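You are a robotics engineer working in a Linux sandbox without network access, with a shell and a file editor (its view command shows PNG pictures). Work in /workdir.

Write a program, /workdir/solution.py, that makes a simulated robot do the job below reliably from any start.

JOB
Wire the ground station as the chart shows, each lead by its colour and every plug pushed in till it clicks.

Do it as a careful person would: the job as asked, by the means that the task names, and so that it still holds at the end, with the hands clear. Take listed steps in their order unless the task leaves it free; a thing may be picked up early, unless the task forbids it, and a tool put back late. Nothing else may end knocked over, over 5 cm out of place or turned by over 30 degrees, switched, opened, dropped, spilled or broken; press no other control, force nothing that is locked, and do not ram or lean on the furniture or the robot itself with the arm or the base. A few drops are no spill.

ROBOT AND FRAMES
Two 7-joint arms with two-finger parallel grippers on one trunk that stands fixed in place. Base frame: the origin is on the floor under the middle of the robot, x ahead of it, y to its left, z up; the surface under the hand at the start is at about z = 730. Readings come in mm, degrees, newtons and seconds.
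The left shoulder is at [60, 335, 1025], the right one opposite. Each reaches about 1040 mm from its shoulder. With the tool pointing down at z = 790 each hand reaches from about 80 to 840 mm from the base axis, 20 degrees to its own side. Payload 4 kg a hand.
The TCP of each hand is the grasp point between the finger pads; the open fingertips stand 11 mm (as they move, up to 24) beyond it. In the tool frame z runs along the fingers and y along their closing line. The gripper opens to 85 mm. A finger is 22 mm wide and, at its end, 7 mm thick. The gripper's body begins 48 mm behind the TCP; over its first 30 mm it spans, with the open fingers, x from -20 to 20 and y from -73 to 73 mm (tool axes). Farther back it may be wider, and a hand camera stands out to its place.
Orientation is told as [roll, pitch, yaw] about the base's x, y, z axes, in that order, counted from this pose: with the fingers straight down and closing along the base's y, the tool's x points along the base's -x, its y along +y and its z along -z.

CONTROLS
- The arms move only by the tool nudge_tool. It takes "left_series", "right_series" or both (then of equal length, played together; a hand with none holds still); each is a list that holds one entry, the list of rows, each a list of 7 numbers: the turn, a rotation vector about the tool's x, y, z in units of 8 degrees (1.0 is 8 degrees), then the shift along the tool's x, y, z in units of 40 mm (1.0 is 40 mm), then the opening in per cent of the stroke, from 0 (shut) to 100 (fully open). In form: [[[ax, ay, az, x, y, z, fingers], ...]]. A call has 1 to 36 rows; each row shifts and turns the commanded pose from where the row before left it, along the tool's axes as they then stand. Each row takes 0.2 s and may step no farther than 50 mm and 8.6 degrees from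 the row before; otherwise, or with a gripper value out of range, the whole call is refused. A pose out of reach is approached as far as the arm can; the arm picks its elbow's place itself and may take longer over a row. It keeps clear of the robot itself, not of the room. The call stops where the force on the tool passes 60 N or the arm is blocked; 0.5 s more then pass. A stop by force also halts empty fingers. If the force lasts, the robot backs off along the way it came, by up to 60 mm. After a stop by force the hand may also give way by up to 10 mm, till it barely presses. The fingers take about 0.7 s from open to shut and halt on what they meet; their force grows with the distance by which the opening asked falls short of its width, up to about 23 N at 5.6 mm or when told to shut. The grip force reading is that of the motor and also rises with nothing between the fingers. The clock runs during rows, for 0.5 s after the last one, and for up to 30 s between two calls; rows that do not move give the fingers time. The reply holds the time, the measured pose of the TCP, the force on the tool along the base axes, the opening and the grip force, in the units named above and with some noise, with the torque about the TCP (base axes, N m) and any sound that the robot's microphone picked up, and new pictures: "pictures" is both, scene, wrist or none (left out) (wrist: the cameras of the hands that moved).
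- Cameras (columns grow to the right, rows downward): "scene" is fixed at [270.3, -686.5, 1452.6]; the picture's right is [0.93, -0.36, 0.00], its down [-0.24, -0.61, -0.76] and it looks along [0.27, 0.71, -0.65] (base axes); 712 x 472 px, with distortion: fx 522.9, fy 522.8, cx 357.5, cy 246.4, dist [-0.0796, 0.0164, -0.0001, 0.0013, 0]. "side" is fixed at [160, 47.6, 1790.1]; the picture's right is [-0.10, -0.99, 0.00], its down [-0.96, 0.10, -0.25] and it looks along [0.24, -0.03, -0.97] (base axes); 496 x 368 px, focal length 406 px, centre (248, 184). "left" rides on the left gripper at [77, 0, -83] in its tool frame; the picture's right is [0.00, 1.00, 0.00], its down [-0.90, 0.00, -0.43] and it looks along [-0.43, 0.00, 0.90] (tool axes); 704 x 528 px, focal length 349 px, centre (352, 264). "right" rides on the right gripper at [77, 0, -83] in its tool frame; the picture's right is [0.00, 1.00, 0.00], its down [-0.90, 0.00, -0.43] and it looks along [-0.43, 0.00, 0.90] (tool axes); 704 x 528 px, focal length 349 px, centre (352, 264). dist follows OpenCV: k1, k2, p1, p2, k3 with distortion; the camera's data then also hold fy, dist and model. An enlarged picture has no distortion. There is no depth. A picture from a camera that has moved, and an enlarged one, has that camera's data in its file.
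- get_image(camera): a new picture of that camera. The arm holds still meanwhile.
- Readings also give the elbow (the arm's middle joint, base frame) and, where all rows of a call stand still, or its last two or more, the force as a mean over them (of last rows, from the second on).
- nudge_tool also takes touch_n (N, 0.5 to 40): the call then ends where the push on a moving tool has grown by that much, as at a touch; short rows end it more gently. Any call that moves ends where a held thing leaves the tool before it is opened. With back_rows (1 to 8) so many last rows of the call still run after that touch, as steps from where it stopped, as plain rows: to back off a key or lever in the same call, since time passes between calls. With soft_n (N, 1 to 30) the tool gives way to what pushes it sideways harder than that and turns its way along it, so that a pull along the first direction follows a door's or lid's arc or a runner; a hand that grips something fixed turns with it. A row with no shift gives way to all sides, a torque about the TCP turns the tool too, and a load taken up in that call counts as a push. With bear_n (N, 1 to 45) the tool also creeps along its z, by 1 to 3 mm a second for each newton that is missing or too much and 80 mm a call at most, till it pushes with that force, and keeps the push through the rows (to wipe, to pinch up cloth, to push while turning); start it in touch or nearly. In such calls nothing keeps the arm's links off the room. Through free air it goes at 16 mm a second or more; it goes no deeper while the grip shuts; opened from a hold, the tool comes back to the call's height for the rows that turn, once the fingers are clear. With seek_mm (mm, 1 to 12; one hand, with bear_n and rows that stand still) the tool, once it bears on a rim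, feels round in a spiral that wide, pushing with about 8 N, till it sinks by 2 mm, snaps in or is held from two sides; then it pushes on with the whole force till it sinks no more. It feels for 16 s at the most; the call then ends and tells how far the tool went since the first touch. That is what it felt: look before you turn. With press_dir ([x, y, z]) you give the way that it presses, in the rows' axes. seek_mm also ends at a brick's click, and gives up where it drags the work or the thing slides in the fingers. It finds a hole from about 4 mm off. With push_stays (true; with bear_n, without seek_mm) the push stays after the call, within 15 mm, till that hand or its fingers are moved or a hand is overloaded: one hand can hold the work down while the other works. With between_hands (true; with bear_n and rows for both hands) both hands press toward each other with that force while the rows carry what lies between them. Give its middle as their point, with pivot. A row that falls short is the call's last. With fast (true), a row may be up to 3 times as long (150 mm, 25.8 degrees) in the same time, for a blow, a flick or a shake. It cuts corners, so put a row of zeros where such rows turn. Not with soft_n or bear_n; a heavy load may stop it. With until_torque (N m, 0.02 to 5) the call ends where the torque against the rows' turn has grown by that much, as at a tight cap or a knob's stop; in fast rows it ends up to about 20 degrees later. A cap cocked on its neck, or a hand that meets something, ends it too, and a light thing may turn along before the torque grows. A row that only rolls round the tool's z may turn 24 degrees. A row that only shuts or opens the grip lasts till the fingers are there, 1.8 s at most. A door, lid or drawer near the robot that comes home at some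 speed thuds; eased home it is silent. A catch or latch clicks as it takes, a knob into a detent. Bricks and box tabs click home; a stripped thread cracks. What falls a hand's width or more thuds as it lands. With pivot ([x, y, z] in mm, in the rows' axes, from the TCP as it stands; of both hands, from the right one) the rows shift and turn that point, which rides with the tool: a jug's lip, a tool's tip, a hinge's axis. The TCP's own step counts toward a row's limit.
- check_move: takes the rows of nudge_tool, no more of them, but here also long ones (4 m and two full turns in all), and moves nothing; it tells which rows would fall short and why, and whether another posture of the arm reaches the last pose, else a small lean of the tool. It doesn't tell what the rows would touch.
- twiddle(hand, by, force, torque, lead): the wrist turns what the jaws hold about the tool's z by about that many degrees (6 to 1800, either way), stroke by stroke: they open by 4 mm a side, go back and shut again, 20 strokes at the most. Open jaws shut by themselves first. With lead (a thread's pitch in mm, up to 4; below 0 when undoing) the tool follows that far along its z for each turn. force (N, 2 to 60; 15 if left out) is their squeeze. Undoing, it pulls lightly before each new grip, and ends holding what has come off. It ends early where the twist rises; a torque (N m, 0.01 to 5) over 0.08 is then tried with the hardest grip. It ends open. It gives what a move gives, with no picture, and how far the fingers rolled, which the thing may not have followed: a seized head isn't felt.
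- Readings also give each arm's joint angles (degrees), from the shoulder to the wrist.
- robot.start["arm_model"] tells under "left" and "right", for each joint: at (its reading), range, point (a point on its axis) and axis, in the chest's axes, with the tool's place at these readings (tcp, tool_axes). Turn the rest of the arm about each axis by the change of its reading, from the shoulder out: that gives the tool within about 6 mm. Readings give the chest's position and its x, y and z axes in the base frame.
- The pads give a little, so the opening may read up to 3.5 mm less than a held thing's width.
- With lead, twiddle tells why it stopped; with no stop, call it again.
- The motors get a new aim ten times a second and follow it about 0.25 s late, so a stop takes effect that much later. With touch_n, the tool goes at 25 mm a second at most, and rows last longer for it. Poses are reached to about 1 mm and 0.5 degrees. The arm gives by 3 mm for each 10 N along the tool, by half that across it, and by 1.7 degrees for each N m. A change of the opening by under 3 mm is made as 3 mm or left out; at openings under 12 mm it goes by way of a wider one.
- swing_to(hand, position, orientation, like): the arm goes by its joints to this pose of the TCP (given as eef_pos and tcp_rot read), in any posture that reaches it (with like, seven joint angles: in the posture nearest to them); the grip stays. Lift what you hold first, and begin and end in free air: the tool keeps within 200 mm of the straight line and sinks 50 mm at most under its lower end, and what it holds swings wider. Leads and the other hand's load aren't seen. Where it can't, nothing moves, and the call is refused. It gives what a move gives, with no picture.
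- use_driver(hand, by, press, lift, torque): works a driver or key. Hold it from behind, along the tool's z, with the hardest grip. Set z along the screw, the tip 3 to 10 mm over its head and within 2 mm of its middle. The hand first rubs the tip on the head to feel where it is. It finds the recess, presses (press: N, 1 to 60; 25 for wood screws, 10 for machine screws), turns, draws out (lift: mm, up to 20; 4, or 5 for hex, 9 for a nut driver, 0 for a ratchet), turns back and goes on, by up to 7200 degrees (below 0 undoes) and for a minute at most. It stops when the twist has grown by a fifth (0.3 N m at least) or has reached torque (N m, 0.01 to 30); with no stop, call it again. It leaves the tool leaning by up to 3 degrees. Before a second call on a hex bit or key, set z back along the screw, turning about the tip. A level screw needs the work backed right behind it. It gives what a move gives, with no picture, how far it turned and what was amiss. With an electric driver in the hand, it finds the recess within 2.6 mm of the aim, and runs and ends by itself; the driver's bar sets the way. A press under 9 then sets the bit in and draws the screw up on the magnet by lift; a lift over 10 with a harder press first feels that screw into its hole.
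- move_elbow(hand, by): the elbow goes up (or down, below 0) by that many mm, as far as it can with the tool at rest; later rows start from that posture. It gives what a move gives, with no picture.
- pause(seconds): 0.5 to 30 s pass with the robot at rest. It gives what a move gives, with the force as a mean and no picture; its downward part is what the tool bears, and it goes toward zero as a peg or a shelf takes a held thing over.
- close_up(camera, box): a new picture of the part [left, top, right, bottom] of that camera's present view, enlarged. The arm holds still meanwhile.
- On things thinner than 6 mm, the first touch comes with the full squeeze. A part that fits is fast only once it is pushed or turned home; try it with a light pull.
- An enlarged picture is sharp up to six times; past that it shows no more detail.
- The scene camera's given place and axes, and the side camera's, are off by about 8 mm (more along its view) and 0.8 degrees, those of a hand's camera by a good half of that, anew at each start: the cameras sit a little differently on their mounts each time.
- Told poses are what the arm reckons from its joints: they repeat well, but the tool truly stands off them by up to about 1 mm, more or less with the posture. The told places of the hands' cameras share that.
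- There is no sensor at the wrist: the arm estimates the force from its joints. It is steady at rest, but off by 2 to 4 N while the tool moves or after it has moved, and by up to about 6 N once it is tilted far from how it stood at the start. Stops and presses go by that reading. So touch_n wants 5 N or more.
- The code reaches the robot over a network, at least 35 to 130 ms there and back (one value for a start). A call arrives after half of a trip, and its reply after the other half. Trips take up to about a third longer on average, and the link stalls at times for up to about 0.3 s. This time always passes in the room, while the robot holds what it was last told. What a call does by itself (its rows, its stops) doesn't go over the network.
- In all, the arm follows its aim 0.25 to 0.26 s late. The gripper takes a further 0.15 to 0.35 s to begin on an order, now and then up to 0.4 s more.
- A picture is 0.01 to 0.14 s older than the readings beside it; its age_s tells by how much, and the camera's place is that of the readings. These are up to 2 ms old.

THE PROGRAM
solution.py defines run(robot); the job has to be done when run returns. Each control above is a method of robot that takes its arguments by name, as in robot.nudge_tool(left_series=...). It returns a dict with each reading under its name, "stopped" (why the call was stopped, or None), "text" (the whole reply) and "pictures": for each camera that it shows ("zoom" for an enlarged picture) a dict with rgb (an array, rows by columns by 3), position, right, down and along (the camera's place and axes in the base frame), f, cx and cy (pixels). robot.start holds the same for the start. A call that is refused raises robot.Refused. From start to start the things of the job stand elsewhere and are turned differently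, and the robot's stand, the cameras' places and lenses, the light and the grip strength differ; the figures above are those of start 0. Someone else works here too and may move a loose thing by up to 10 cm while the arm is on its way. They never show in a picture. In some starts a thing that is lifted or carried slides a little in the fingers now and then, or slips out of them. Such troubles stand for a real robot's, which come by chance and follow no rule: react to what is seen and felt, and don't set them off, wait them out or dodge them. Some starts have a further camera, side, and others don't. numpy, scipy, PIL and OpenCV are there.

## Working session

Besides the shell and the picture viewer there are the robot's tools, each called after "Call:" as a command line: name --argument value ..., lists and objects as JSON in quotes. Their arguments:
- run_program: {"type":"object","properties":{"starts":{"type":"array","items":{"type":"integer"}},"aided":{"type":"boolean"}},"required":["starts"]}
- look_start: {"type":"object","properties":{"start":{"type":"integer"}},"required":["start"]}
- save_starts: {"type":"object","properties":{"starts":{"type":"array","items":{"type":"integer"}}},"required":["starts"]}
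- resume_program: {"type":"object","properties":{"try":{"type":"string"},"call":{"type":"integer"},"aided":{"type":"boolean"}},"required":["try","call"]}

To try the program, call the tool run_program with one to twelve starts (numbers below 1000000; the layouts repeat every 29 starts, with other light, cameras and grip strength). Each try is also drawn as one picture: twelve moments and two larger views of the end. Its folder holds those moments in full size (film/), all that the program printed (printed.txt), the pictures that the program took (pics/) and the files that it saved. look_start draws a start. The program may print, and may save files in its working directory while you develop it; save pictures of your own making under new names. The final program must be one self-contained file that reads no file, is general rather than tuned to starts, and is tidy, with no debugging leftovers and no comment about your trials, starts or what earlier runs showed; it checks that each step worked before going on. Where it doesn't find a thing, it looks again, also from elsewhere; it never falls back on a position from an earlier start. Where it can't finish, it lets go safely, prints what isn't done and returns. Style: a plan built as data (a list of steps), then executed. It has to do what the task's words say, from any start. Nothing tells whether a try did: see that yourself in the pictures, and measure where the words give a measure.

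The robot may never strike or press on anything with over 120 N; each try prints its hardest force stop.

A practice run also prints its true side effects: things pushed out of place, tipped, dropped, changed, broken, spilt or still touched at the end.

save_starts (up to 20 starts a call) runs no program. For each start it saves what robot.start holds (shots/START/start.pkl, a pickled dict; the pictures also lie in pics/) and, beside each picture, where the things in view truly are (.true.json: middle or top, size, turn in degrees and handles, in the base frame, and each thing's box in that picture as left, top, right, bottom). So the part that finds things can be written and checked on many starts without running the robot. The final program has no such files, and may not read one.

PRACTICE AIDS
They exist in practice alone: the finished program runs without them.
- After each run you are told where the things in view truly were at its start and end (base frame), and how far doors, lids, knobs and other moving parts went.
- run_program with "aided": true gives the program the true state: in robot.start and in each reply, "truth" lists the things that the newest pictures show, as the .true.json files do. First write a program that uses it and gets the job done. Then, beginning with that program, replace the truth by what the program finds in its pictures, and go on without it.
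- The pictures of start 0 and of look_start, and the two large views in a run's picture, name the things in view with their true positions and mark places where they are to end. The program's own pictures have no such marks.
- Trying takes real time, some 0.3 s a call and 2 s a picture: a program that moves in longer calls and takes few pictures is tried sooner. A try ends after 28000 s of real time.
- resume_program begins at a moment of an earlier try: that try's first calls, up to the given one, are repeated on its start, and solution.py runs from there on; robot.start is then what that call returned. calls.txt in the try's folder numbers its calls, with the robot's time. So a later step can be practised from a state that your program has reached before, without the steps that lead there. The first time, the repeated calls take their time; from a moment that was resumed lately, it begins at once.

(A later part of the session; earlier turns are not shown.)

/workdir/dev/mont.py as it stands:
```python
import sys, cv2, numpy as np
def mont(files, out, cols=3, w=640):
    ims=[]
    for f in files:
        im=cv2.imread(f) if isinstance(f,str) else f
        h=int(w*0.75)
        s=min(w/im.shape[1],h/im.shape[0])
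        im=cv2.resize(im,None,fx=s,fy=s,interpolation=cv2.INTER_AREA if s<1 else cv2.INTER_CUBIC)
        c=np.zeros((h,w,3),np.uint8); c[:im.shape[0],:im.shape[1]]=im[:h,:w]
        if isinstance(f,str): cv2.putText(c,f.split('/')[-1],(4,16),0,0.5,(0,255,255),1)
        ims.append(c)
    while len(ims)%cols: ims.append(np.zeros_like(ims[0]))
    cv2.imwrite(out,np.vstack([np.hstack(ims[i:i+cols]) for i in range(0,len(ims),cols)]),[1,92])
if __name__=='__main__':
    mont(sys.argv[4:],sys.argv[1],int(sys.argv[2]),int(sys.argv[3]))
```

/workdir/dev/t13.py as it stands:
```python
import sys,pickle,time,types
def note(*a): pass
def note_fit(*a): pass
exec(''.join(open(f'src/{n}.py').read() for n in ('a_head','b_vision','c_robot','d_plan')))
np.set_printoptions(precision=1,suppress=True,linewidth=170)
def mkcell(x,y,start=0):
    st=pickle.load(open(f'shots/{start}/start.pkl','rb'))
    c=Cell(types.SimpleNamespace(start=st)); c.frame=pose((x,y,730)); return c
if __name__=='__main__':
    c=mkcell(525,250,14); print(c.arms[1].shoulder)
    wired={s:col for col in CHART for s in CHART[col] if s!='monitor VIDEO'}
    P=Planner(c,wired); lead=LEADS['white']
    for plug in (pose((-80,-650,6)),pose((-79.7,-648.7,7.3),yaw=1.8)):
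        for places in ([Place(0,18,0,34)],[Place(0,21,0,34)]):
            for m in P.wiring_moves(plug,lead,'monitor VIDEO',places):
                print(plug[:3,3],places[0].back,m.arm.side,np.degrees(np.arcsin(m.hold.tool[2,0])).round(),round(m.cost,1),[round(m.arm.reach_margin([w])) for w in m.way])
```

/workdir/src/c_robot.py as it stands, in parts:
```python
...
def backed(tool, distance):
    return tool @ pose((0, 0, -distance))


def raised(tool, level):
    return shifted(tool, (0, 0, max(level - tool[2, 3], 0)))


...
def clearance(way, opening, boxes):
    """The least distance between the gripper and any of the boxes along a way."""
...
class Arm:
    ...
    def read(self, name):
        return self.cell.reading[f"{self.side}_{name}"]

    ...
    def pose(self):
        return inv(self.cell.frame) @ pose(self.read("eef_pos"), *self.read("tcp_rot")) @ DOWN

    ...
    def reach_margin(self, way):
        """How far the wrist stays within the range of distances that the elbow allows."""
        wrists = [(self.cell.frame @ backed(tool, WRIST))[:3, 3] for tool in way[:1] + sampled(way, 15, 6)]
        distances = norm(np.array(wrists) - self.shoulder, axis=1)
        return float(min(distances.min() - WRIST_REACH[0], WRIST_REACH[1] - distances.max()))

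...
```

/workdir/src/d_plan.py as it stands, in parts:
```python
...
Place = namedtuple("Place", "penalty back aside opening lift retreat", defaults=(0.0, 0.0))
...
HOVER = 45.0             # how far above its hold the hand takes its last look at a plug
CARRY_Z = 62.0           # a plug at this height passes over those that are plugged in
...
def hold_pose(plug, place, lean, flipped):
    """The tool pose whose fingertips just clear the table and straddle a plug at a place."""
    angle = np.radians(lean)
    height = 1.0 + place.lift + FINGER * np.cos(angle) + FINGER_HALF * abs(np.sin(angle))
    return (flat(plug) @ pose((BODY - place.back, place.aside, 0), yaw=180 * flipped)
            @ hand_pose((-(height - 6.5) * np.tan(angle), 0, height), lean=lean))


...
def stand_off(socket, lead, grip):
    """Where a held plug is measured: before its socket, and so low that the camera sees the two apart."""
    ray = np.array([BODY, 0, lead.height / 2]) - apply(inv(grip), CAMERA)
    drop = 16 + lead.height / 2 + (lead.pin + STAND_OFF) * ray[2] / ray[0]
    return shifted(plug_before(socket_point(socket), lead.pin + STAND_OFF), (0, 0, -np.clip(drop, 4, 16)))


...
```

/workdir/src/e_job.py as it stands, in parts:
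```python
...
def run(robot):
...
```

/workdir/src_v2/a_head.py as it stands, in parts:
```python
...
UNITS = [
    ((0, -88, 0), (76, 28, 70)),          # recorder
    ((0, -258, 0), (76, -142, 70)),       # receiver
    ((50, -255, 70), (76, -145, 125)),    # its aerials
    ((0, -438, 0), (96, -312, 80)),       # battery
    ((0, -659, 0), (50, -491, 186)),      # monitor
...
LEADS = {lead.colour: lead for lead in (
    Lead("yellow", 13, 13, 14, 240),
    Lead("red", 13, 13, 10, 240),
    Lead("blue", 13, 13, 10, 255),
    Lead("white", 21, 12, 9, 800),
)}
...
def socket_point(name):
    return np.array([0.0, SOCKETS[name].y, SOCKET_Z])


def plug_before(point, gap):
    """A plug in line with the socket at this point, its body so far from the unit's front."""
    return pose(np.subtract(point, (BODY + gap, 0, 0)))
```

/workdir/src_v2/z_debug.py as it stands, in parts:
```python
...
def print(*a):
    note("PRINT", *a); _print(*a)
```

```bash
cd /workdir && grep "move \|WIRED\|frame" runs/012_start28/log.txt | cut -c1-120; ls shots/0 shots/0/pics; cat > /tmp/t.py <<'EOF'
exec(open('dev/t13.py').read().split("if __name__")[0])
for x in (475,525,575):
  for y in (200,250,300,350,400):
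    c=mkcell(x-1,y-1); out=[]
    for sock,col in (('monitor VIDEO','white'),('monitor 12 V','blue'),('battery OUT B','blue'),('recorder SCREEN','white'),('recorder AV IN','yellow')):
        lead=LEADS[col]; best={}
        for lean in (6,16,25,28,30,35,40):
          for back in (18,21,24):
            plug=pose((-100,0,lead.height/2)); tool=hold_pose(plug,Place(0,back,0,30),lean,False); grip=inv(tool)@plug
            way=[p@inv(grip) for p in (raised(stand_off(sock,lead,grip),CARRY_Z),stand_off(sock,lead,grip),plug_before(socket_point(sock),0))]
            if clearance(way,lead.width+4,UNITS)<=3: continue
            for a in c.arms:
                m=a.reach_margin(way+[backed(way[-1],HOVER)])
                if m>best.get(a.side,(-999,))[0]: best[a.side]=(round(m),lean,back)
        s=max(best,key=lambda s:best[s][0]); out.append(f"{sock[-6:]} {s[0]}{best[s]}")
    print(x,y,' | '.join(out))
EOF
python3 /tmp/t.py
```

```text
[ 18    15] frame [474.2 250.2 730.1] -0.04
[ 27    32] move right lean -25.00 yaw 21.57 cost -1.25 open 26 None
[ 40    58] WIRED battery OUT A True
[ 53    77] move left lean -25.00 yaw 62.64 cost -0.34 open 26 None
[ 66   104] WIRED receiver 12 V True
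[ 80   128] move left lean -30.00 yaw -25.09 cost 14.37 open 26 None
[ 91   155] WIRED monitor 12 V True
[104   176] move right lean -16.00 yaw 14.34 cost 1.31 open 26 None
[117   200] WIRED battery OUT B True
[130   218] move left lean -25.00 yaw 2.38 cost -1.25 open 26 None
[143   241] WIRED receiver AV OUT True
[156   260] move left lean -25.00 yaw 26.95 cost -1.05 open 26 None
[170   286] WIRED recorder AV IN True
[184   311] move left lean -35.00 yaw 0.01 cost 21.19 open 34 None
[199   342] WIRED monitor VIDEO True
[212   363] move left lean -16.00 yaw 3.93 cost 2.10 open 34 None
[225   389] WIRED recorder SCREEN True
shots/0:
pics
start.pkl

shots/0/pics:
000_left.json
000_left.png
000_left.true.json
000_right.json
000_right.png
000_right.true.json
000_scene.json
000_scene.png
000_scene.true.json
000_side.json
000_side.png
000_side.true.json
475 200  VIDEO r(-18, 28, 21) | r 12 V l(26, 40, 24) |  OUT B l(156, 40, 24) | SCREEN r(162, 40, 24) |  AV IN r(219, 40, 24)
475 250  VIDEO l(7, 40, 24) | r 12 V l(74, 40, 24) |  OUT B l(203, 40, 24) | SCREEN r(114, 40, 24) |  AV IN r(172, 40, 24)
475 300  VIDEO l(55, 40, 24) | r 12 V l(122, 40, 24) |  OUT B l(229, 30, 24) | SCREEN l(100, 6, 18) |  AV IN r(124, 40, 24)
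475 350  VIDEO l(103, 40, 24) | r 12 V l(170, 40, 24) |  OUT B l(227, 16, 24) | SCREEN l(99, 6, 18) |  AV IN l(97, 6, 18)
475 400  VIDEO l(151, 40, 24) | r 12 V l(217, 40, 24) |  OUT B r(226, 6, 21) | SCREEN l(105, 6, 18) |  AV IN l(94, 6, 18)
525 200  VIDEO r(29, 28, 21) | r 12 V r(17, 28, 21) |  OUT B r(167, 6, 18) | SCREEN l(170, 6, 18) |  AV IN r(199, 40, 24)
525 250  VIDEO r(19, 28, 21) | r 12 V l(59, 40, 24) |  OUT B r(185, 6, 18) | SCREEN l(157, 6, 18) |  AV IN l(169, 6, 18)
525 300  VIDEO l(40, 40, 24) | r 12 V l(106, 40, 24) |  OUT B l(229, 40, 24) | SCREEN l(149, 6, 18) |  AV IN l(154, 6, 18)
525 350  VIDEO l(87, 40, 24) | r 12 V l(152, 40, 24) |  OUT B l(229, 25, 24) | SCREEN l(148, 6, 18) |  AV IN l(145, 6, 18)
525 400  VIDEO l(134, 40, 24) | r 12 V l(198, 40, 24) |  OUT B l(228, 16, 21) | SCREEN l(153, 6, 18) |  AV IN l(143, 6, 18)
575 200  VIDEO r(77, 28, 21) | r 12 V r(67, 28, 21) |  OUT B r(214, 6, 18) | SCREEN l(217, 6, 18) |  AV IN l(217, 6, 24)
575 250  VIDEO r(69, 28, 21) | r 12 V r(69, 28, 21) |  OUT B r(223, 6, 24) | SCREEN l(205, 6, 18) |  AV IN l(215, 6, 18)
575 300  VIDEO r(68, 28, 21) | r 12 V l(86, 40, 24) |  OUT B l(205, 40, 24) | SCREEN l(198, 6, 18) |  AV IN l(202, 6, 18)
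575 350  VIDEO r(76, 28, 21) | r 12 V l(131, 40, 24) |  OUT B l(230, 35, 21) | SCREEN l(197, 6, 18) |  AV IN l(194, 6, 18)
575 400  VIDEO l(113, 40, 24) | r 12 V l(175, 40, 24) |  OUT B l(228, 25, 18) | SCREEN l(202, 6, 18) |  AV IN l(192, 6, 18)
```

```bash
cd /workdir && python3 - <<'EOF'
import glob,re,subprocess
L=[]
for r in sorted(glob.glob('runs/012*')):
    for l in open(r+'/log.txt'):
        m=re.match(r'\[\s*(\d+)\s+\d+\] held (\w+) .*share (\S+)',l)
        if m and m[2]!='thing' and not ('start6' in r and 446<int(m[1])<480): L.append((float(m[3]),glob.glob(f'{r}/d*_{int(m[1]):03d}_held_*.jpg')[0]))
L.sort(); print([(a,b[9:]) for a,b in L[:12]])
subprocess.run(['python3','dev/mont.py','/tmp/m.png','4','460']+[f for _,f in L[:12]])
EOF
```

```text
[(0.46, 'start6/d082_541_held_white.jpg'), (0.47, 'start6/d070_445_held_white.jpg'), (0.53, 'start19/d032_249_held_white.jpg'), (0.53, 'start21/d020_140_held_white.jpg'), (0.54, 'start20/d020_136_held_white.jpg'), (0.56, 'start10/d035_232_held_white.jpg'), (0.57, 'start16/d028_190_held_white.jpg'), (0.57, 'start28/d028_191_held_white.jpg'), (0.58, 'start20/d008_059_held_blue.jpg'), (0.6, 'start19/d005_043_held_white.jpg'), (0.61, 'start21/d016_114_held_blue.jpg'), (0.63, 'start19/d044_338_held_red.jpg')]
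```

View /tmp/m.png

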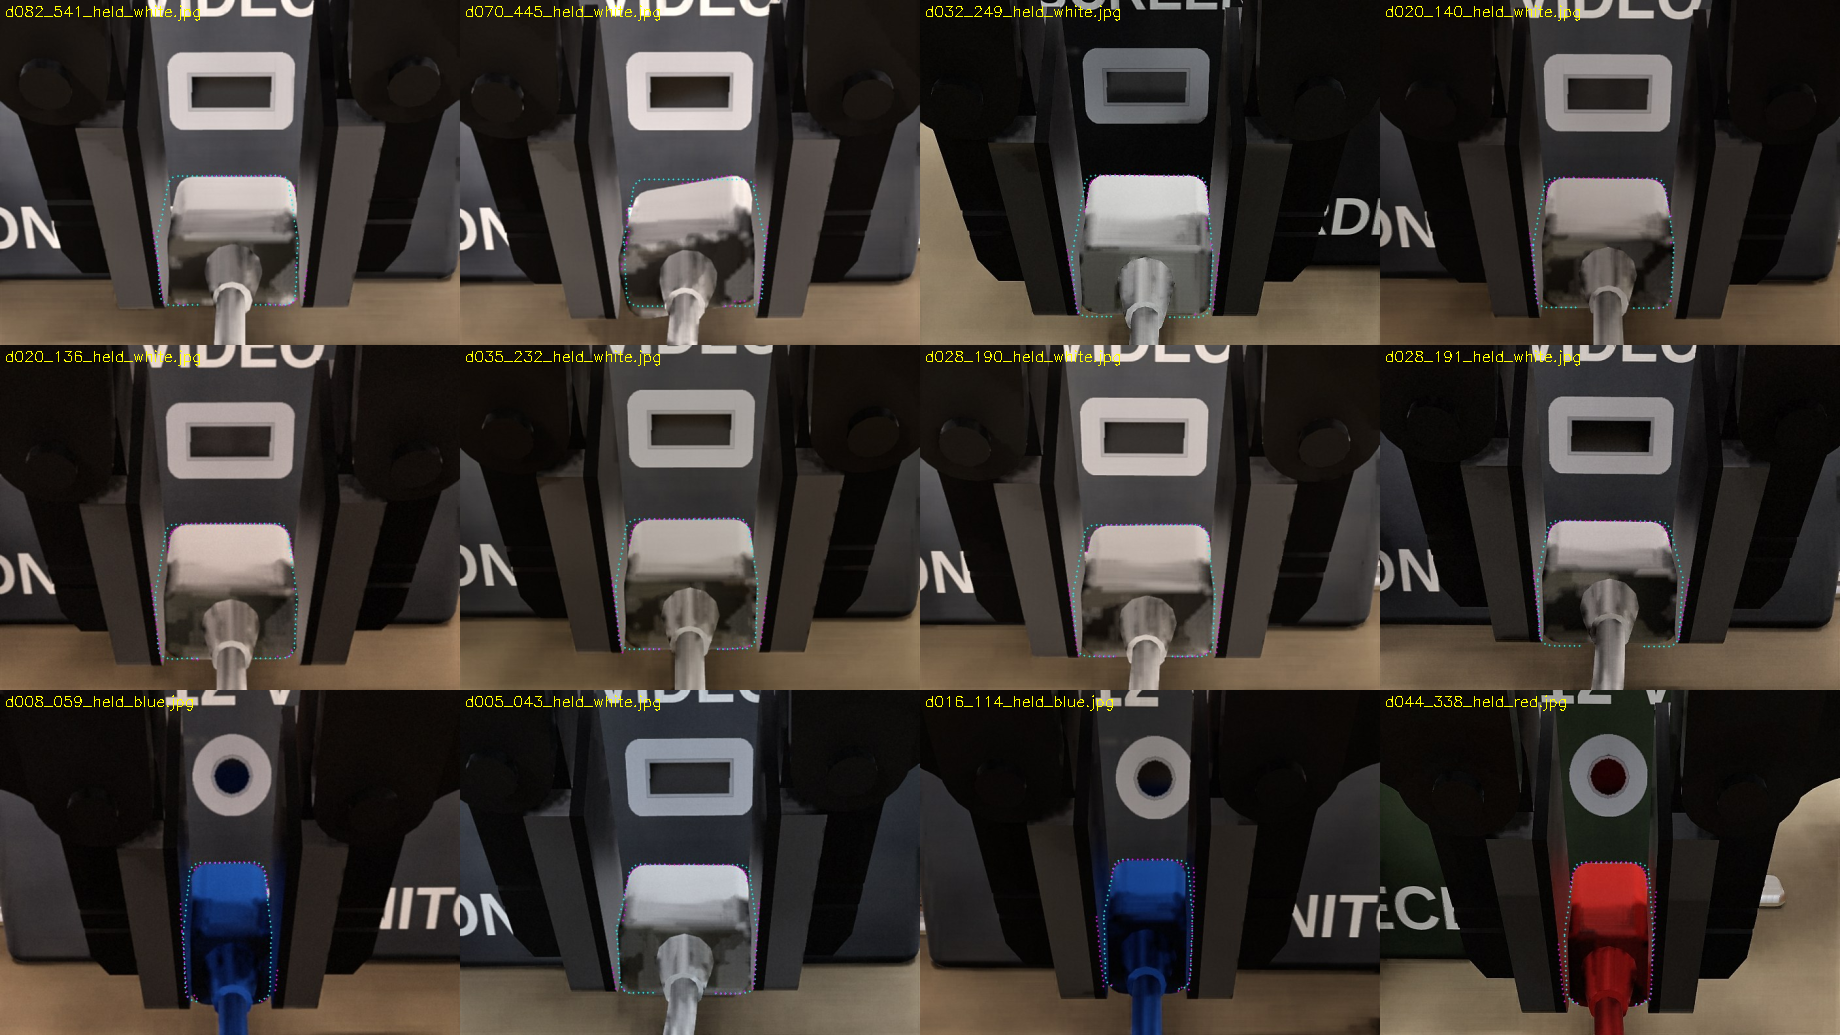

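```bash
cd /workdir; ls; wc -l src/*.py; cat src/a_head.py
```

```text
dev
pics
runs
shots
solution.py
src
src_v1
src_v2
start0
  148 src/a_head.py
  431 src/b_vision.py
  226 src/c_robot.py
  328 src/d_plan.py
  370 src/e_job.py
   86 src/z_debug.py
 1589 total
"""Wire the ground station as its chart shows.

The hand cameras find the row of sockets and are calibrated on it. The plan, a list of steps, then takes
each plug from the table, measures it in the fingers against its socket and pushes it in till it clicks.

Poses are 4 x 4 matrices, lengths mm, angles degrees. Work is planned in the station frame: its origin is
on the table below the leftmost socket, x points into the units' fronts, y to the left and z up. A plug's
frame lies in the middle of its body, with x toward the pin.
"""
import itertools
from collections import Counter, namedtuple
from contextlib import contextmanager

import cv2
import numpy as np
from numpy.linalg import inv, norm
from scipy import ndimage
from scipy.optimize import least_squares
from scipy.spatial.transform import Rotation

# ---------------------------------------------------------------- the job and its parts

CHART = {
    "yellow": ("recorder AV IN", "receiver AV OUT"),
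    "red": ("receiver 12 V", "battery OUT A"),
    "blue": ("battery OUT B", "monitor 12 V"),
    "white": ("recorder SCREEN", "monitor VIDEO"),
}

Socket = namedtuple("Socket", "y shape")
SOCKETS = {
    "recorder SCREEN": Socket(0, "slot"),
    "recorder AV IN": Socket(-60, "round"),
    "receiver AV OUT": Socket(-170, "round"),
    "receiver 12 V": Socket(-230, "round"),
    "battery OUT A": Socket(-345, "round"),
    "battery OUT B": Socket(-405, "round"),
    "monitor 12 V": Socket(-540, "round"),
    "monitor VIDEO": Socket(-610, "slot"),
}
ROW_MIDDLE = -305.0
SOCKET_Z = 40.0
TABLE_Z = 730.0

# The grey rim round a socket and the hole in it, each as half width, half height and corner radius.
RIMS = {"round": ((7.75, 7.75, 7.75), (2.8, 2.8, 2.8)), "slot": ((12.0, 7.1, 2.0), (8.0, 3.0, 0.5))}

# The units as boxes: lowest and highest corner.
UNITS = [
    ((0, -88, 0), (76, 28, 70)),          # recorder
    ((0, -258, 0), (76, -142, 70)),       # receiver
    ((50, -255, 70), (76, -145, 125)),    # its aerials
    ((0, -438, 0), (96, -312, 80)),       # battery
    ((0, -659, 0), (50, -491, 186)),      # monitor
    ((-20, -659, 72), (0, -491, 186)),    # its hood
]

# Each lead with the width and height of its plugs' bodies and the lengths of their pins and of its cord.
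Lead = namedtuple("Lead", "colour width height pin cord")
LEADS = {lead.colour: lead for lead in (
    Lead("yellow", 13, 13, 14, 240),
    Lead("red", 13, 13, 10, 240),
    Lead("blue", 13, 13, 10, 255),
    Lead("white", 21, 12, 9, 800),
)}
BODY = 14.0      # from a plug's middle to either end of its body
TAIL = 24.0      # from its middle to the end of the strain relief


class Trouble(Exception):
    """A step did not work out."""


# ---------------------------------------------------------------- geometry

def pose(position=(0, 0, 0), roll=0.0, pitch=0.0, yaw=0.0):
    matrix = np.eye(4)
    matrix[:3, :3] = Rotation.from_euler("xyz", [roll, pitch, yaw], degrees=True).as_matrix()
    matrix[:3, 3] = position
    return matrix


def twist(values):
    """The small displacement given as a shift and three angles."""
    return pose(values[:3], *values[3:])


def shifted(matrix, shift):
    return pose(shift) @ matrix


def apply(matrix, points):
    return np.asarray(points, float) @ matrix[:3, :3].T + matrix[:3, 3]


def heading(matrix):
    return float(np.degrees(np.arctan2(matrix[1, 0], matrix[0, 0])))


def wrapped(angle):
    return (angle + 180.0) % 360.0 - 180.0


def turn_between(first, second):
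    """The rotation vector from one pose to another, in the first one's axes."""
    return Rotation.from_matrix(first[:3, :3].T @ second[:3, :3]).as_rotvec(degrees=True)


def between(first, second, count):
    """So many even steps from one pose to another, the first pose left out."""
    turn = turn_between(first, second)
    steps = []
    for part in np.arange(1, count + 1) / count:
        step = np.eye(4)
        step[:3, :3] = first[:3, :3] @ Rotation.from_rotvec(turn * part, degrees=True).as_matrix()
        step[:3, 3] = first[:3, 3] + part * (second[:3, 3] - first[:3, 3])
        steps.append(step)
    return steps


def sampled(way, step, turn):
    """The poses along a way, at most so many mm and degrees apart, its first pose left out."""
    poses = []
    for first, second in zip(way, way[1:]):
        count = max(norm(second[:3, 3] - first[:3, 3]) / step, norm(turn_between(first, second)) / turn, 1)
        poses += between(first, second, int(np.ceil(count)))
    return poses


def lattice(xs, ys, zs):
    return np.stack(np.meshgrid(xs, ys, zs, indexing="ij"), -1).astype(float)


def box_distance(points, low, high):
    """Signed distance of points from a box."""
    beyond = np.maximum(np.subtract(low, points), np.subtract(points, high))
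    return norm(np.maximum(beyond, 0), axis=-1) + np.minimum(beyond.max(-1), 0)


def socket_point(name):
    return np.array([0.0, SOCKETS[name].y, SOCKET_Z])


def plug_before(point, gap):
    """A plug in line with the socket at this point, its body so far from the unit's front."""
    return pose(np.subtract(point, (BODY + gap, 0, 0)))
```

```bash
cd /workdir; cat src/d_plan.py
```

```text
# ---------------------------------------------------------------- what lies on the table

End = namedtuple("End", "colour socket plug cord covers")

# A place for the fingers: so far behind the front of a plug's body, aside from its middle and lifted over
# cords that lie beside it. The retreat is how far the plug must be drawn back from under a cord at its front.
Place = namedtuple("Place", "penalty back aside opening lift retreat", defaults=(0.0, 0.0))

CROWDED = 45.0           # a place for the fingers with this penalty has something in their way
CORD = 4.0               # a cord's thickness


def is_long(colour):
    """Whether a lead has so much slack that it hardly binds the others."""
    return LEADS[colour].cord > 500


def flat(plug, level=0.0):
    return pose((*plug[:2, 3], level), yaw=heading(plug))


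def finger_prints(plug, width, back, aside, opening, thickness):
    """The points of the table that the fingers come down on and sweep while they shut."""
    xs = BODY - back + np.arange(-13, 12.1, 1.5)
    points = [lattice(xs, side * np.arange(width / 2 + 3, opening / 2 + side * aside + thickness, 1.0), [0])
              for side in (1, -1)]
    return apply(flat(plug), np.concatenate([part.reshape(-1, 3) for part in points]))


def finger_places(plug, lead, sight):
    """Ways to set the fingers down round a plug, the clearest first."""
    ground = Ground([sight], plug[:2, 3] - 50, np.minimum(plug[:2, 3] + 50, (-1, np.inf)), 0.7)
    local = apply(inv(flat(plug, 6)), ground.points)
    x, y = local[..., 0], abs(local[..., 1])
    own = box_distance(local, (-TAIL - 8, -2.5, -9), (BODY + lead.pin, 2.5, 9)) < 2.5
    own |= box_distance(local, (-BODY, -lead.width / 2, -9), (BODY, lead.width / 2, 9)) < 2.5
    own = ndimage.binary_dilation(own, iterations=3) & (ground.maps[lead.colour] > 0.2) | own
    taken = ndimage.binary_opening((np.max([ground.maps[colour] for colour in LEADS], 0) > 0.5) & ~own, iterations=2)
    bodies = ground.distance_from(ground.distance_from(~taken) > 4) < 4.5
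    from_cords, from_bodies = ground.distance_from(taken), ground.distance_from(bodies)
    on_top = ndimage.binary_opening((other_leads(ground.maps, lead.colour) > 0.6) & (ground.maps[lead.colour] < 0.4))
    on_top &= (abs(x) < BODY - 1) & (y < lead.width / 2 - 1)
    crossing = x[(x > 0) & (x < BODY + lead.pin + 4) & (y < lead.width / 2 + 1) & (taken | on_top)]
    retreat = BODY + lead.pin + 10 - np.percentile(crossing, 10) if len(crossing) > 12 else 0.0
    places = []
    for back, (aside, play) in itertools.product((18, 21, 15, 24, 12), ((0, 13), (0, 8), (2.5, 12), (-2.5, 12))):
        opening = lead.width + play
        to_cords = ground.read(from_cords, finger_prints(plug, lead.width, back, aside, opening, 7.5))
        to_bodies = ground.read(from_bodies, finger_prints(plug, lead.width, back, aside, opening, 14))
        penalty = abs(back - 18) * 0.6 + 13 - play + abs(aside) + CROWDED * (on_top & (abs(x - BODY + back) < 13)).any()
        for lift, gaps in ((0.0, np.append(to_cords, to_bodies)), (CORD, to_bodies)):
            crowding = 3 * max(3 - gaps.min(), 0) + (gaps < 0.2).sum() + CROWDED * (gaps.min() < 0.2)
            places.append(Place(penalty + crowding + 6 * lift, back, aside, opening, lift, retreat))
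    return sorted(places)


class Survey:
    """The loose ends of the leads and the room between them, from pictures taken from above."""

    def __init__(self, sights, wired):
        self.sights, self.wired = sights, wired
        self.ground = ground = Ground(sights, (-400, -950), (-1, 340), 1.25)
        self.leads = {colour: ndimage.binary_opening(ground.maps[colour] > 0.5) for colour in LEADS}
        bare = ndimage.binary_dilation(np.any(list(self.leads.values()), 0), iterations=2) | (ground.maps["table"] > 0.5)
        self.inland = ground.distance_from(ndimage.binary_opening(~bare, iterations=5))
        self.ends = [end for colour in CHART for end in self.loose_ends(colour)]

    def sight_of(self, plug):
        """The sight that shows a plug and its cord most steeply."""
        point = apply(plug, (-TAIL, 0, 0))
        return min(self.sights, key=lambda sight: norm(sight.view.eye - point) + 1e3 * (
            sight.view.sample(sight.usable, point[None, None]).item() < 0.5 and plug[2, 3] < SOCKET_Z))

    def room(self, colour, long_too=True):
        """The distance of each place from the other leads."""
        masks = [mask for other, mask in self.leads.items() if other != colour and (long_too or not is_long(other))]
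        return self.ground.distance_from(np.any(masks, 0))

    def loose_ends(self, colour):
        """A lead's ends that are in no socket yet. One whose plug is hidden is traced from the other end."""
        free = [socket for socket in CHART[colour] if socket not in self.wired]
        if not free:
            return []
        plugs = [plug for score, plug in self.ground.plugs(colour, len(free)) if score > 0.72]
        anchors = plugs + [plug_before(socket_point(socket), 0) for socket in CHART[colour] if socket in self.wired]
        found = [(plug, self.sight_of(plug), trace_cord(self.sight_of(plug), colour, plug)) for plug in plugs]
        if anchors and len(plugs) < len(free):
            found.append((None, self.sight_of(anchors[0]), trace_cord(self.sight_of(anchors[0]), colour, anchors[0])[::-1]))
        found.sort(key=lambda item: -item[2][0, 1])
        return [End(colour, socket, plug, cord, covers(sight, colour, cord))
                for socket, (plug, sight, cord) in zip(free, found)]

    def is_loose(self, colour):
        return any(socket not in self.wired for socket in CHART[colour])

    def is_half_wired(self, colour):
        return sum(socket in self.wired for socket in CHART[colour]) == 1

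    @staticmethod
    def pinned_by(end):
        """The leads that would be lifted or looped if this end's plug were taken up."""
        return [other for other, distance in end.covers.items()
                if distance < (45 if is_long(other) else 150 if is_long(end.colour) else np.inf)]

    def is_trapped(self, end):
        """Whether this end has to be drawn out from under another lead before its plug can be taken up."""
        return any(end.covers[other] < 45 or not self.is_loose(other) for other in self.pinned_by(end))

    def awkwardness(self, end):
        """What speaks against wiring this end next."""
        if end.plug is None:
            return 250.0
        place = finger_places(end.plug, LEADS[end.colour], self.sight_of(end.plug))[0]
        left, right = (SOCKETS[socket].y for socket in CHART[end.colour])
        zones = [(left, left), (right, right)] if is_long(end.colour) else [(right, left)]
        shaded = sum(low - 25 < other.cord[3, 1] < high + 25 and other.cord[3, 0] > -150
                     for other in self.ends if other.colour != end.colour for low, high in zones)
        outward = (SOCKETS[end.socket].y - end.plug[1, 3]) * (1 if end.socket == CHART[end.colour][0] else -1)
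        return (sum(200 - 0.1 * end.covers[other] if self.is_loose(other) else 100 for other in self.pinned_by(end))
                + 20 * sum(map(self.is_loose, end.covers))
                + (60 if place.penalty > CROWDED else 25 if place.lift else 0)
                + 9 * shaded + 5 * is_long(end.colour)
                + (-8 if self.is_half_wired(end.colour) else -np.tanh(outward / 50)))

    def resting_places(self, end, plug):
        """Free places of the table where a plug would lie handy for its socket, as (cost, pose), the best first."""
        room = np.minimum(self.room(end.colour), self.inland)
        outline = lattice(np.arange(-30, 25, 4), np.arange(-24, 25, 4), [0]).reshape(-1, 3)
        spots = []
        for x, y, yaw in itertools.product((-45, -60, -80, -105, -130), range(-180, 181, 20), (0, 25, -25)):
            spot = pose((x, SOCKETS[end.socket].y + y, LEADS[end.colour].height / 2), yaw=yaw)
            gaps = self.ground.read(room, apply(spot, outline))
            moved = norm(spot[:2, 3] - plug[:2, 3])
            if (moved > 15 or abs(wrapped(heading(plug) - yaw)) > 20) and not self.is_taut(end, TAIL, spot[:3, 3]):
                spots.append((0.05 * (moved + abs(y) + abs(yaw) + abs(x + 80)) + max(8 - gaps.min(), 0)
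                              + 0.5 * (gaps < 1).sum(), spot))
        return sorted(spots, key=lambda item: item[0])

    def is_taut(self, end, distance, points):
        """Whether the point so far along a lead would pull at its wired other end if brought to these places."""
        tails = [socket_point(socket) - (BODY + TAIL, 0, 0) for socket in CHART[end.colour] if socket in self.wired]
        free = 0.85 * (LEADS[end.colour].cord + BODY + TAIL - distance)
        return np.any([norm(points - tail, axis=-1) > free for tail in tails], 0)

    def pulls(self, end):
        """Ways to draw a plug into the open by its cord, as (cost, place to pinch, shift), the best first.

        A cord is neither limp nor rigid, so a pull is judged by what it would do to both kinds.
        """
        read, chain = self.ground.read, end.cord[:85:4] * (1, 1, 0)
        room, from_short = self.room(end.colour), self.room(end.colour, long_too=False)
        whole = not is_long(end.colour) and not self.is_half_wired(end.colour)
        other_socket = next(socket for socket in CHART[end.colour] if socket != end.socket)
        shifts = np.array([apply(pose(yaw=yaw), (length, 0, 0))
                           for yaw in range(0, 360, 20) for length in (45, 75, 110, 150)])
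        margins = np.minimum(read(self.inland, chain) - 3, 25)

        def plug_cost(middle, front, socket):
            yaw = abs(np.degrees(np.arctan2((front - middle)[:, 1], (front - middle)[:, 0])))
            return (1.5 * np.maximum(32 - read(room, middle), 0) + 2 * np.maximum(35 - read(self.inland, middle), 0)
                    + np.maximum(front[:, 0] + 45, 0) + 0.15 * np.maximum(yaw - 45, 0)
                    + 0.06 * norm(middle[:, :2] - (-85, SOCKETS[socket].y), axis=1))

        def outcome_cost(chains, index):
            moving = chains if whole else chains[:, :index + 3]
            points = np.concatenate([moving[:, 1:] * part + moving[:, :-1] * (1 - part) for part in (0, 0.33, 0.67)], 1)
            return (plug_cost(chains[:, 1], chains[:, 0], end.socket)
                    + (0.6 * plug_cost(chains[:, -2], chains[:, -1], other_socket) if whole else 0)
                    + 4 * np.maximum(16 - read(from_short, points).min(1), 0)
                    + 4 * np.maximum(margins[:moving.shape[1]] - read(self.inland, moving), 0).max(1))

        options = []
        for index in range(3, min(len(chain) - (3 if whole else 6), 14)):
            along = chain[index - 1] - chain[index + 1]
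            site = pose(chain[index], yaw=np.degrees(np.arctan2(along[1], along[0])))
            gaps = read(np.minimum(room, self.inland), finger_prints(site, CORD, BODY, 0, 22, 9))
            limp, rigid = dragged(chain, index, shifts), chain + shifts[:, None]
            swept = chain[index] + shifts[:, None] * np.linspace(0.2, 1, 14)[:, None]
            costs = (3 * max(5 - gaps.min(), 0) + 2 * (gaps < 0.5).sum() + 1.5 * index + 0.03 * norm(shifts, axis=1)
                     + (outcome_cost(limp, index) + outcome_cost(rigid, index)) / 2
                     + 2 * np.maximum(20 - read(from_short, swept).min(1), 0)
                     + 0.4 * np.maximum(15 - read(room, swept).min(1), 0))
            usable = ((norm(limp[:, 1] - chain[1], axis=1) > 25) & (read(self.inland, swept).min(1) > margins[index] - 5)
                      & ~self.is_taut(end, 4 * LINK * index, swept[:, -1]))
            options += [(costs[k], site, shifts[k]) for k in np.argsort(costs + 1e4 * ~usable)[:4] if usable[k]]
        return sorted(options, key=lambda option: option[0])


# ---------------------------------------------------------------- planning a move

HOVER = 45.0             # how far above its hold the hand takes its last look at a plug
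CARRY_Z = 62.0           # a plug at this height passes over those that are plugged in
STAND_OFF = 14.0         # from the pin's tip to the unit while the plug is measured in the fingers
WIRING_LEANS = (25, 16, 30, 35, 6)       # the fingers' lean on a plug that is pushed in, the handiest first

Hold = namedtuple("Hold", "tool opening penalty retreat")
Move = namedtuple("Move", "arm hold way target cost")


def hold_pose(plug, place, lean, flipped):
    """The tool pose whose fingertips just clear the table and straddle a plug at a place."""
    angle = np.radians(lean)
    height = 1.0 + place.lift + FINGER * np.cos(angle) + FINGER_HALF * abs(np.sin(angle))
    return (flat(plug) @ pose((BODY - place.back, place.aside, 0), yaw=180 * flipped)
            @ hand_pose((-(height - 6.5) * np.tan(angle), 0, height), lean=lean))


def approaches(tool):
    """Ways from the travel height down to a low pose: upright, or along the fingers."""
    hover = backed(tool, HOVER)
    far = backed(tool, (TRAVEL_Z - tool[2, 3]) / -tool[2, 2])
    return [[raised(hover, TRAVEL_Z), hover, tool], [far, hover, tool]]


def carry_way(tool, grip, retreat, target):
    """The way of a tool that draws its plug back, lifts it, carries it over and lowers it to a pose."""
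    start = tool @ grip @ pose((-retreat, 0, 1))
    return [part @ inv(grip) for part in (start, raised(start, CARRY_Z), raised(target, CARRY_Z), target)]


def stand_off(socket, lead, grip):
    """Where a held plug is measured: before its socket, and so low that the camera sees the two apart."""
    ray = np.array([BODY, 0, lead.height / 2]) - apply(inv(grip), CAMERA)
    drop = 16 + lead.height / 2 + (lead.pin + STAND_OFF) * ray[2] / ray[0]
    return shifted(plug_before(socket_point(socket), lead.pin + STAND_OFF), (0, 0, -np.clip(drop, 4, 16)))


def upright(grip):
    """The turn of a plug between flat fingers: only its pitch about their closing line is free."""
    axis = grip[:3, 0] * (1, 0, 1) / np.hypot(grip[0, 0], grip[2, 0])
    across = np.array([0.0, np.sign(grip[1, 1]), 0.0])
    turn = np.eye(4)
    turn[:3, :3] = np.stack([axis, across, np.cross(axis, across)], 1)
    return turn


class Planner:
    """Finds moves that the arms can reach and at which the grippers clear the units and the wired plugs."""

    def __init__(self, cell, wired):
        self.cell, self.wired = cell, wired

    def wired_boxes(self, but=None):
        return [(socket_point(name) - (BODY + TAIL + 10, LEADS[colour].width / 2, 12),
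                 socket_point(name) + (0, LEADS[colour].width / 2, 7))
                for name, colour in self.wired.items() if name != but]

    def is_clear(self, way, opening, but=None):
        return clearance(way, opening, UNITS + self.wired_boxes(but)) > 3

    def holds(self, plug, places, leans, flips):
        """The holds on a plug at which the gripper touches nothing else, with the ways down to them."""
        for place, lean, flipped in itertools.product(places, leans, flips):
            tool = hold_pose(plug, place, lean, flipped)
            ways = [way for way in approaches(tool) if self.is_clear(way, place.opening)]
            if ways:
                turned = max(abs(heading(tool @ DOWN)) - 60, 0)
                yield Hold(tool, place.opening, place.penalty + 2 * leans.index(lean) + turned / 15, place.retreat), ways

    def moves(self, hold, ways, onward, target=None, cost=0.0):
        """The arms that can take a hold and then follow a way, the cost growing as their reach gets tight."""
        for arm, way in itertools.product(self.cell.arms, ways):
            margin = arm.reach_margin(way + onward)
            if margin > 0:
                across = -arm.sign * np.mean([apply(self.cell.frame, tool[:3, 3])[1] for tool in (way[-1], onward[-1])])
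                yield Move(arm, hold, way + onward, target,
                           cost + hold.penalty + max(25 - margin, 0) / 5 + max(across, -50) / 40)

    def wiring_moves(self, plug, lead, socket, places):
        """Moves that take a plug from where it lies into its socket."""
        home = plug_before(socket_point(socket), 0)
        for hold, ways in self.holds(plug, [place for place in places if not place.lift][:8], WIRING_LEANS, [False]):
            grip = inv(hold.tool) @ flat(plug, lead.height / 2)
            grip[1, 3] = 0
            onward = carry_way(hold.tool, grip, hold.retreat, stand_off(socket, lead, grip))
            onward += [part @ inv(grip) for part in (shifted(home, (-lead.pin - 3, 0, 0)), home)]
            if self.is_clear(onward, lead.width + 4):
                tightness = 2 * max(7 - clearance(onward[-1:], lead.width, UNITS), 0)
                yield from self.moves(hold, ways, onward + [backed(onward[-1], HOVER)], cost=tightness)

    def shifting_moves(self, plug, lead, socket, places, spots):
        """Moves that only lay a plug down at one of the spots from which it can go straight into its socket."""
        free = [Place(0, 18, 0, lead.width + 13)]
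        spots = ((cost, spot) for cost, spot in spots
                 if any(move.arm.reach_margin(move.way[:3]) > 12 for move in self.wiring_moves(spot, lead, socket, free)))
        spots = list(itertools.islice(spots, 6))
        for hold, ways in self.holds(plug, places, (0, 10, -10, 22, -22), [False, True]):
            grip = inv(hold.tool) @ flat(plug, lead.height / 2)
            for cost, spot in spots:
                onward = carry_way(hold.tool, grip, hold.retreat, spot)
                onward.append(backed(onward[-1], HOVER))
                if self.is_clear(onward, hold.opening):
                    yield from self.moves(hold, ways, onward, spot, cost)

    def pulling_moves(self, pulls):
        """Moves that pinch a cord and draw it along the table."""
        for cost, site, shift in pulls:
            for hold, ways in self.holds(site, [Place(0, BODY, 0, 22)], [0, 8, -8], [False, True]):
                onward = [hold.tool, shifted(hold.tool, shift), backed(shifted(hold.tool, shift), HOVER)]
                if self.is_clear(onward, hold.opening):
                    yield from self.moves(hold, ways, onward, shift, cost)

    def pushing_moves(self, socket, gap):
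        """Moves that take hold of a plug which stands so far out of its socket."""
        opening, plug = LEADS[self.wired[socket]].width + 13, plug_before(socket_point(socket), gap)
        for rank, lean in enumerate(WIRING_LEANS):
            tool = shifted(hold_pose(plug, Place(0, 23, 0, opening), lean, False), (0, 0, SOCKET_Z - 10))
            onward = [shifted(tool, (gap + 3, 0, 0))]
            ways = [way for way in approaches(tool) if self.is_clear(way + onward, opening, but=socket)]
            yield from self.moves(Hold(tool, opening, 2 * rank, 0), ways, onward)

    def first_feasible(self, moves):
        """The cheapest of the moves that the robot's own check lets through."""
        moves = sorted(moves, key=lambda move: move.cost)
        for arm in dict.fromkeys(move.arm for move in moves):
            self.cell.make_room(arm)
            kinds = {}
            for move in moves:
                if move.arm is arm:
                    kinds.setdefault((*np.round(move.hold.tool[:3, :3].ravel(), 1), round(move.way[0][0, 3] / 30)), move)
            for move in list(kinds.values())[:8]:
                if arm.can_follow(move.way):
                    note("move", arm.side, "lean", np.degrees(np.arcsin(move.hold.tool[2, 0])), "yaw", heading(move.hold.tool @ DOWN),
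                         "cost", move.cost, "open", move.hold.opening, move.target if np.ndim(move.target) < 2 else move.target[:3, 3])
                    return move
        return None
```

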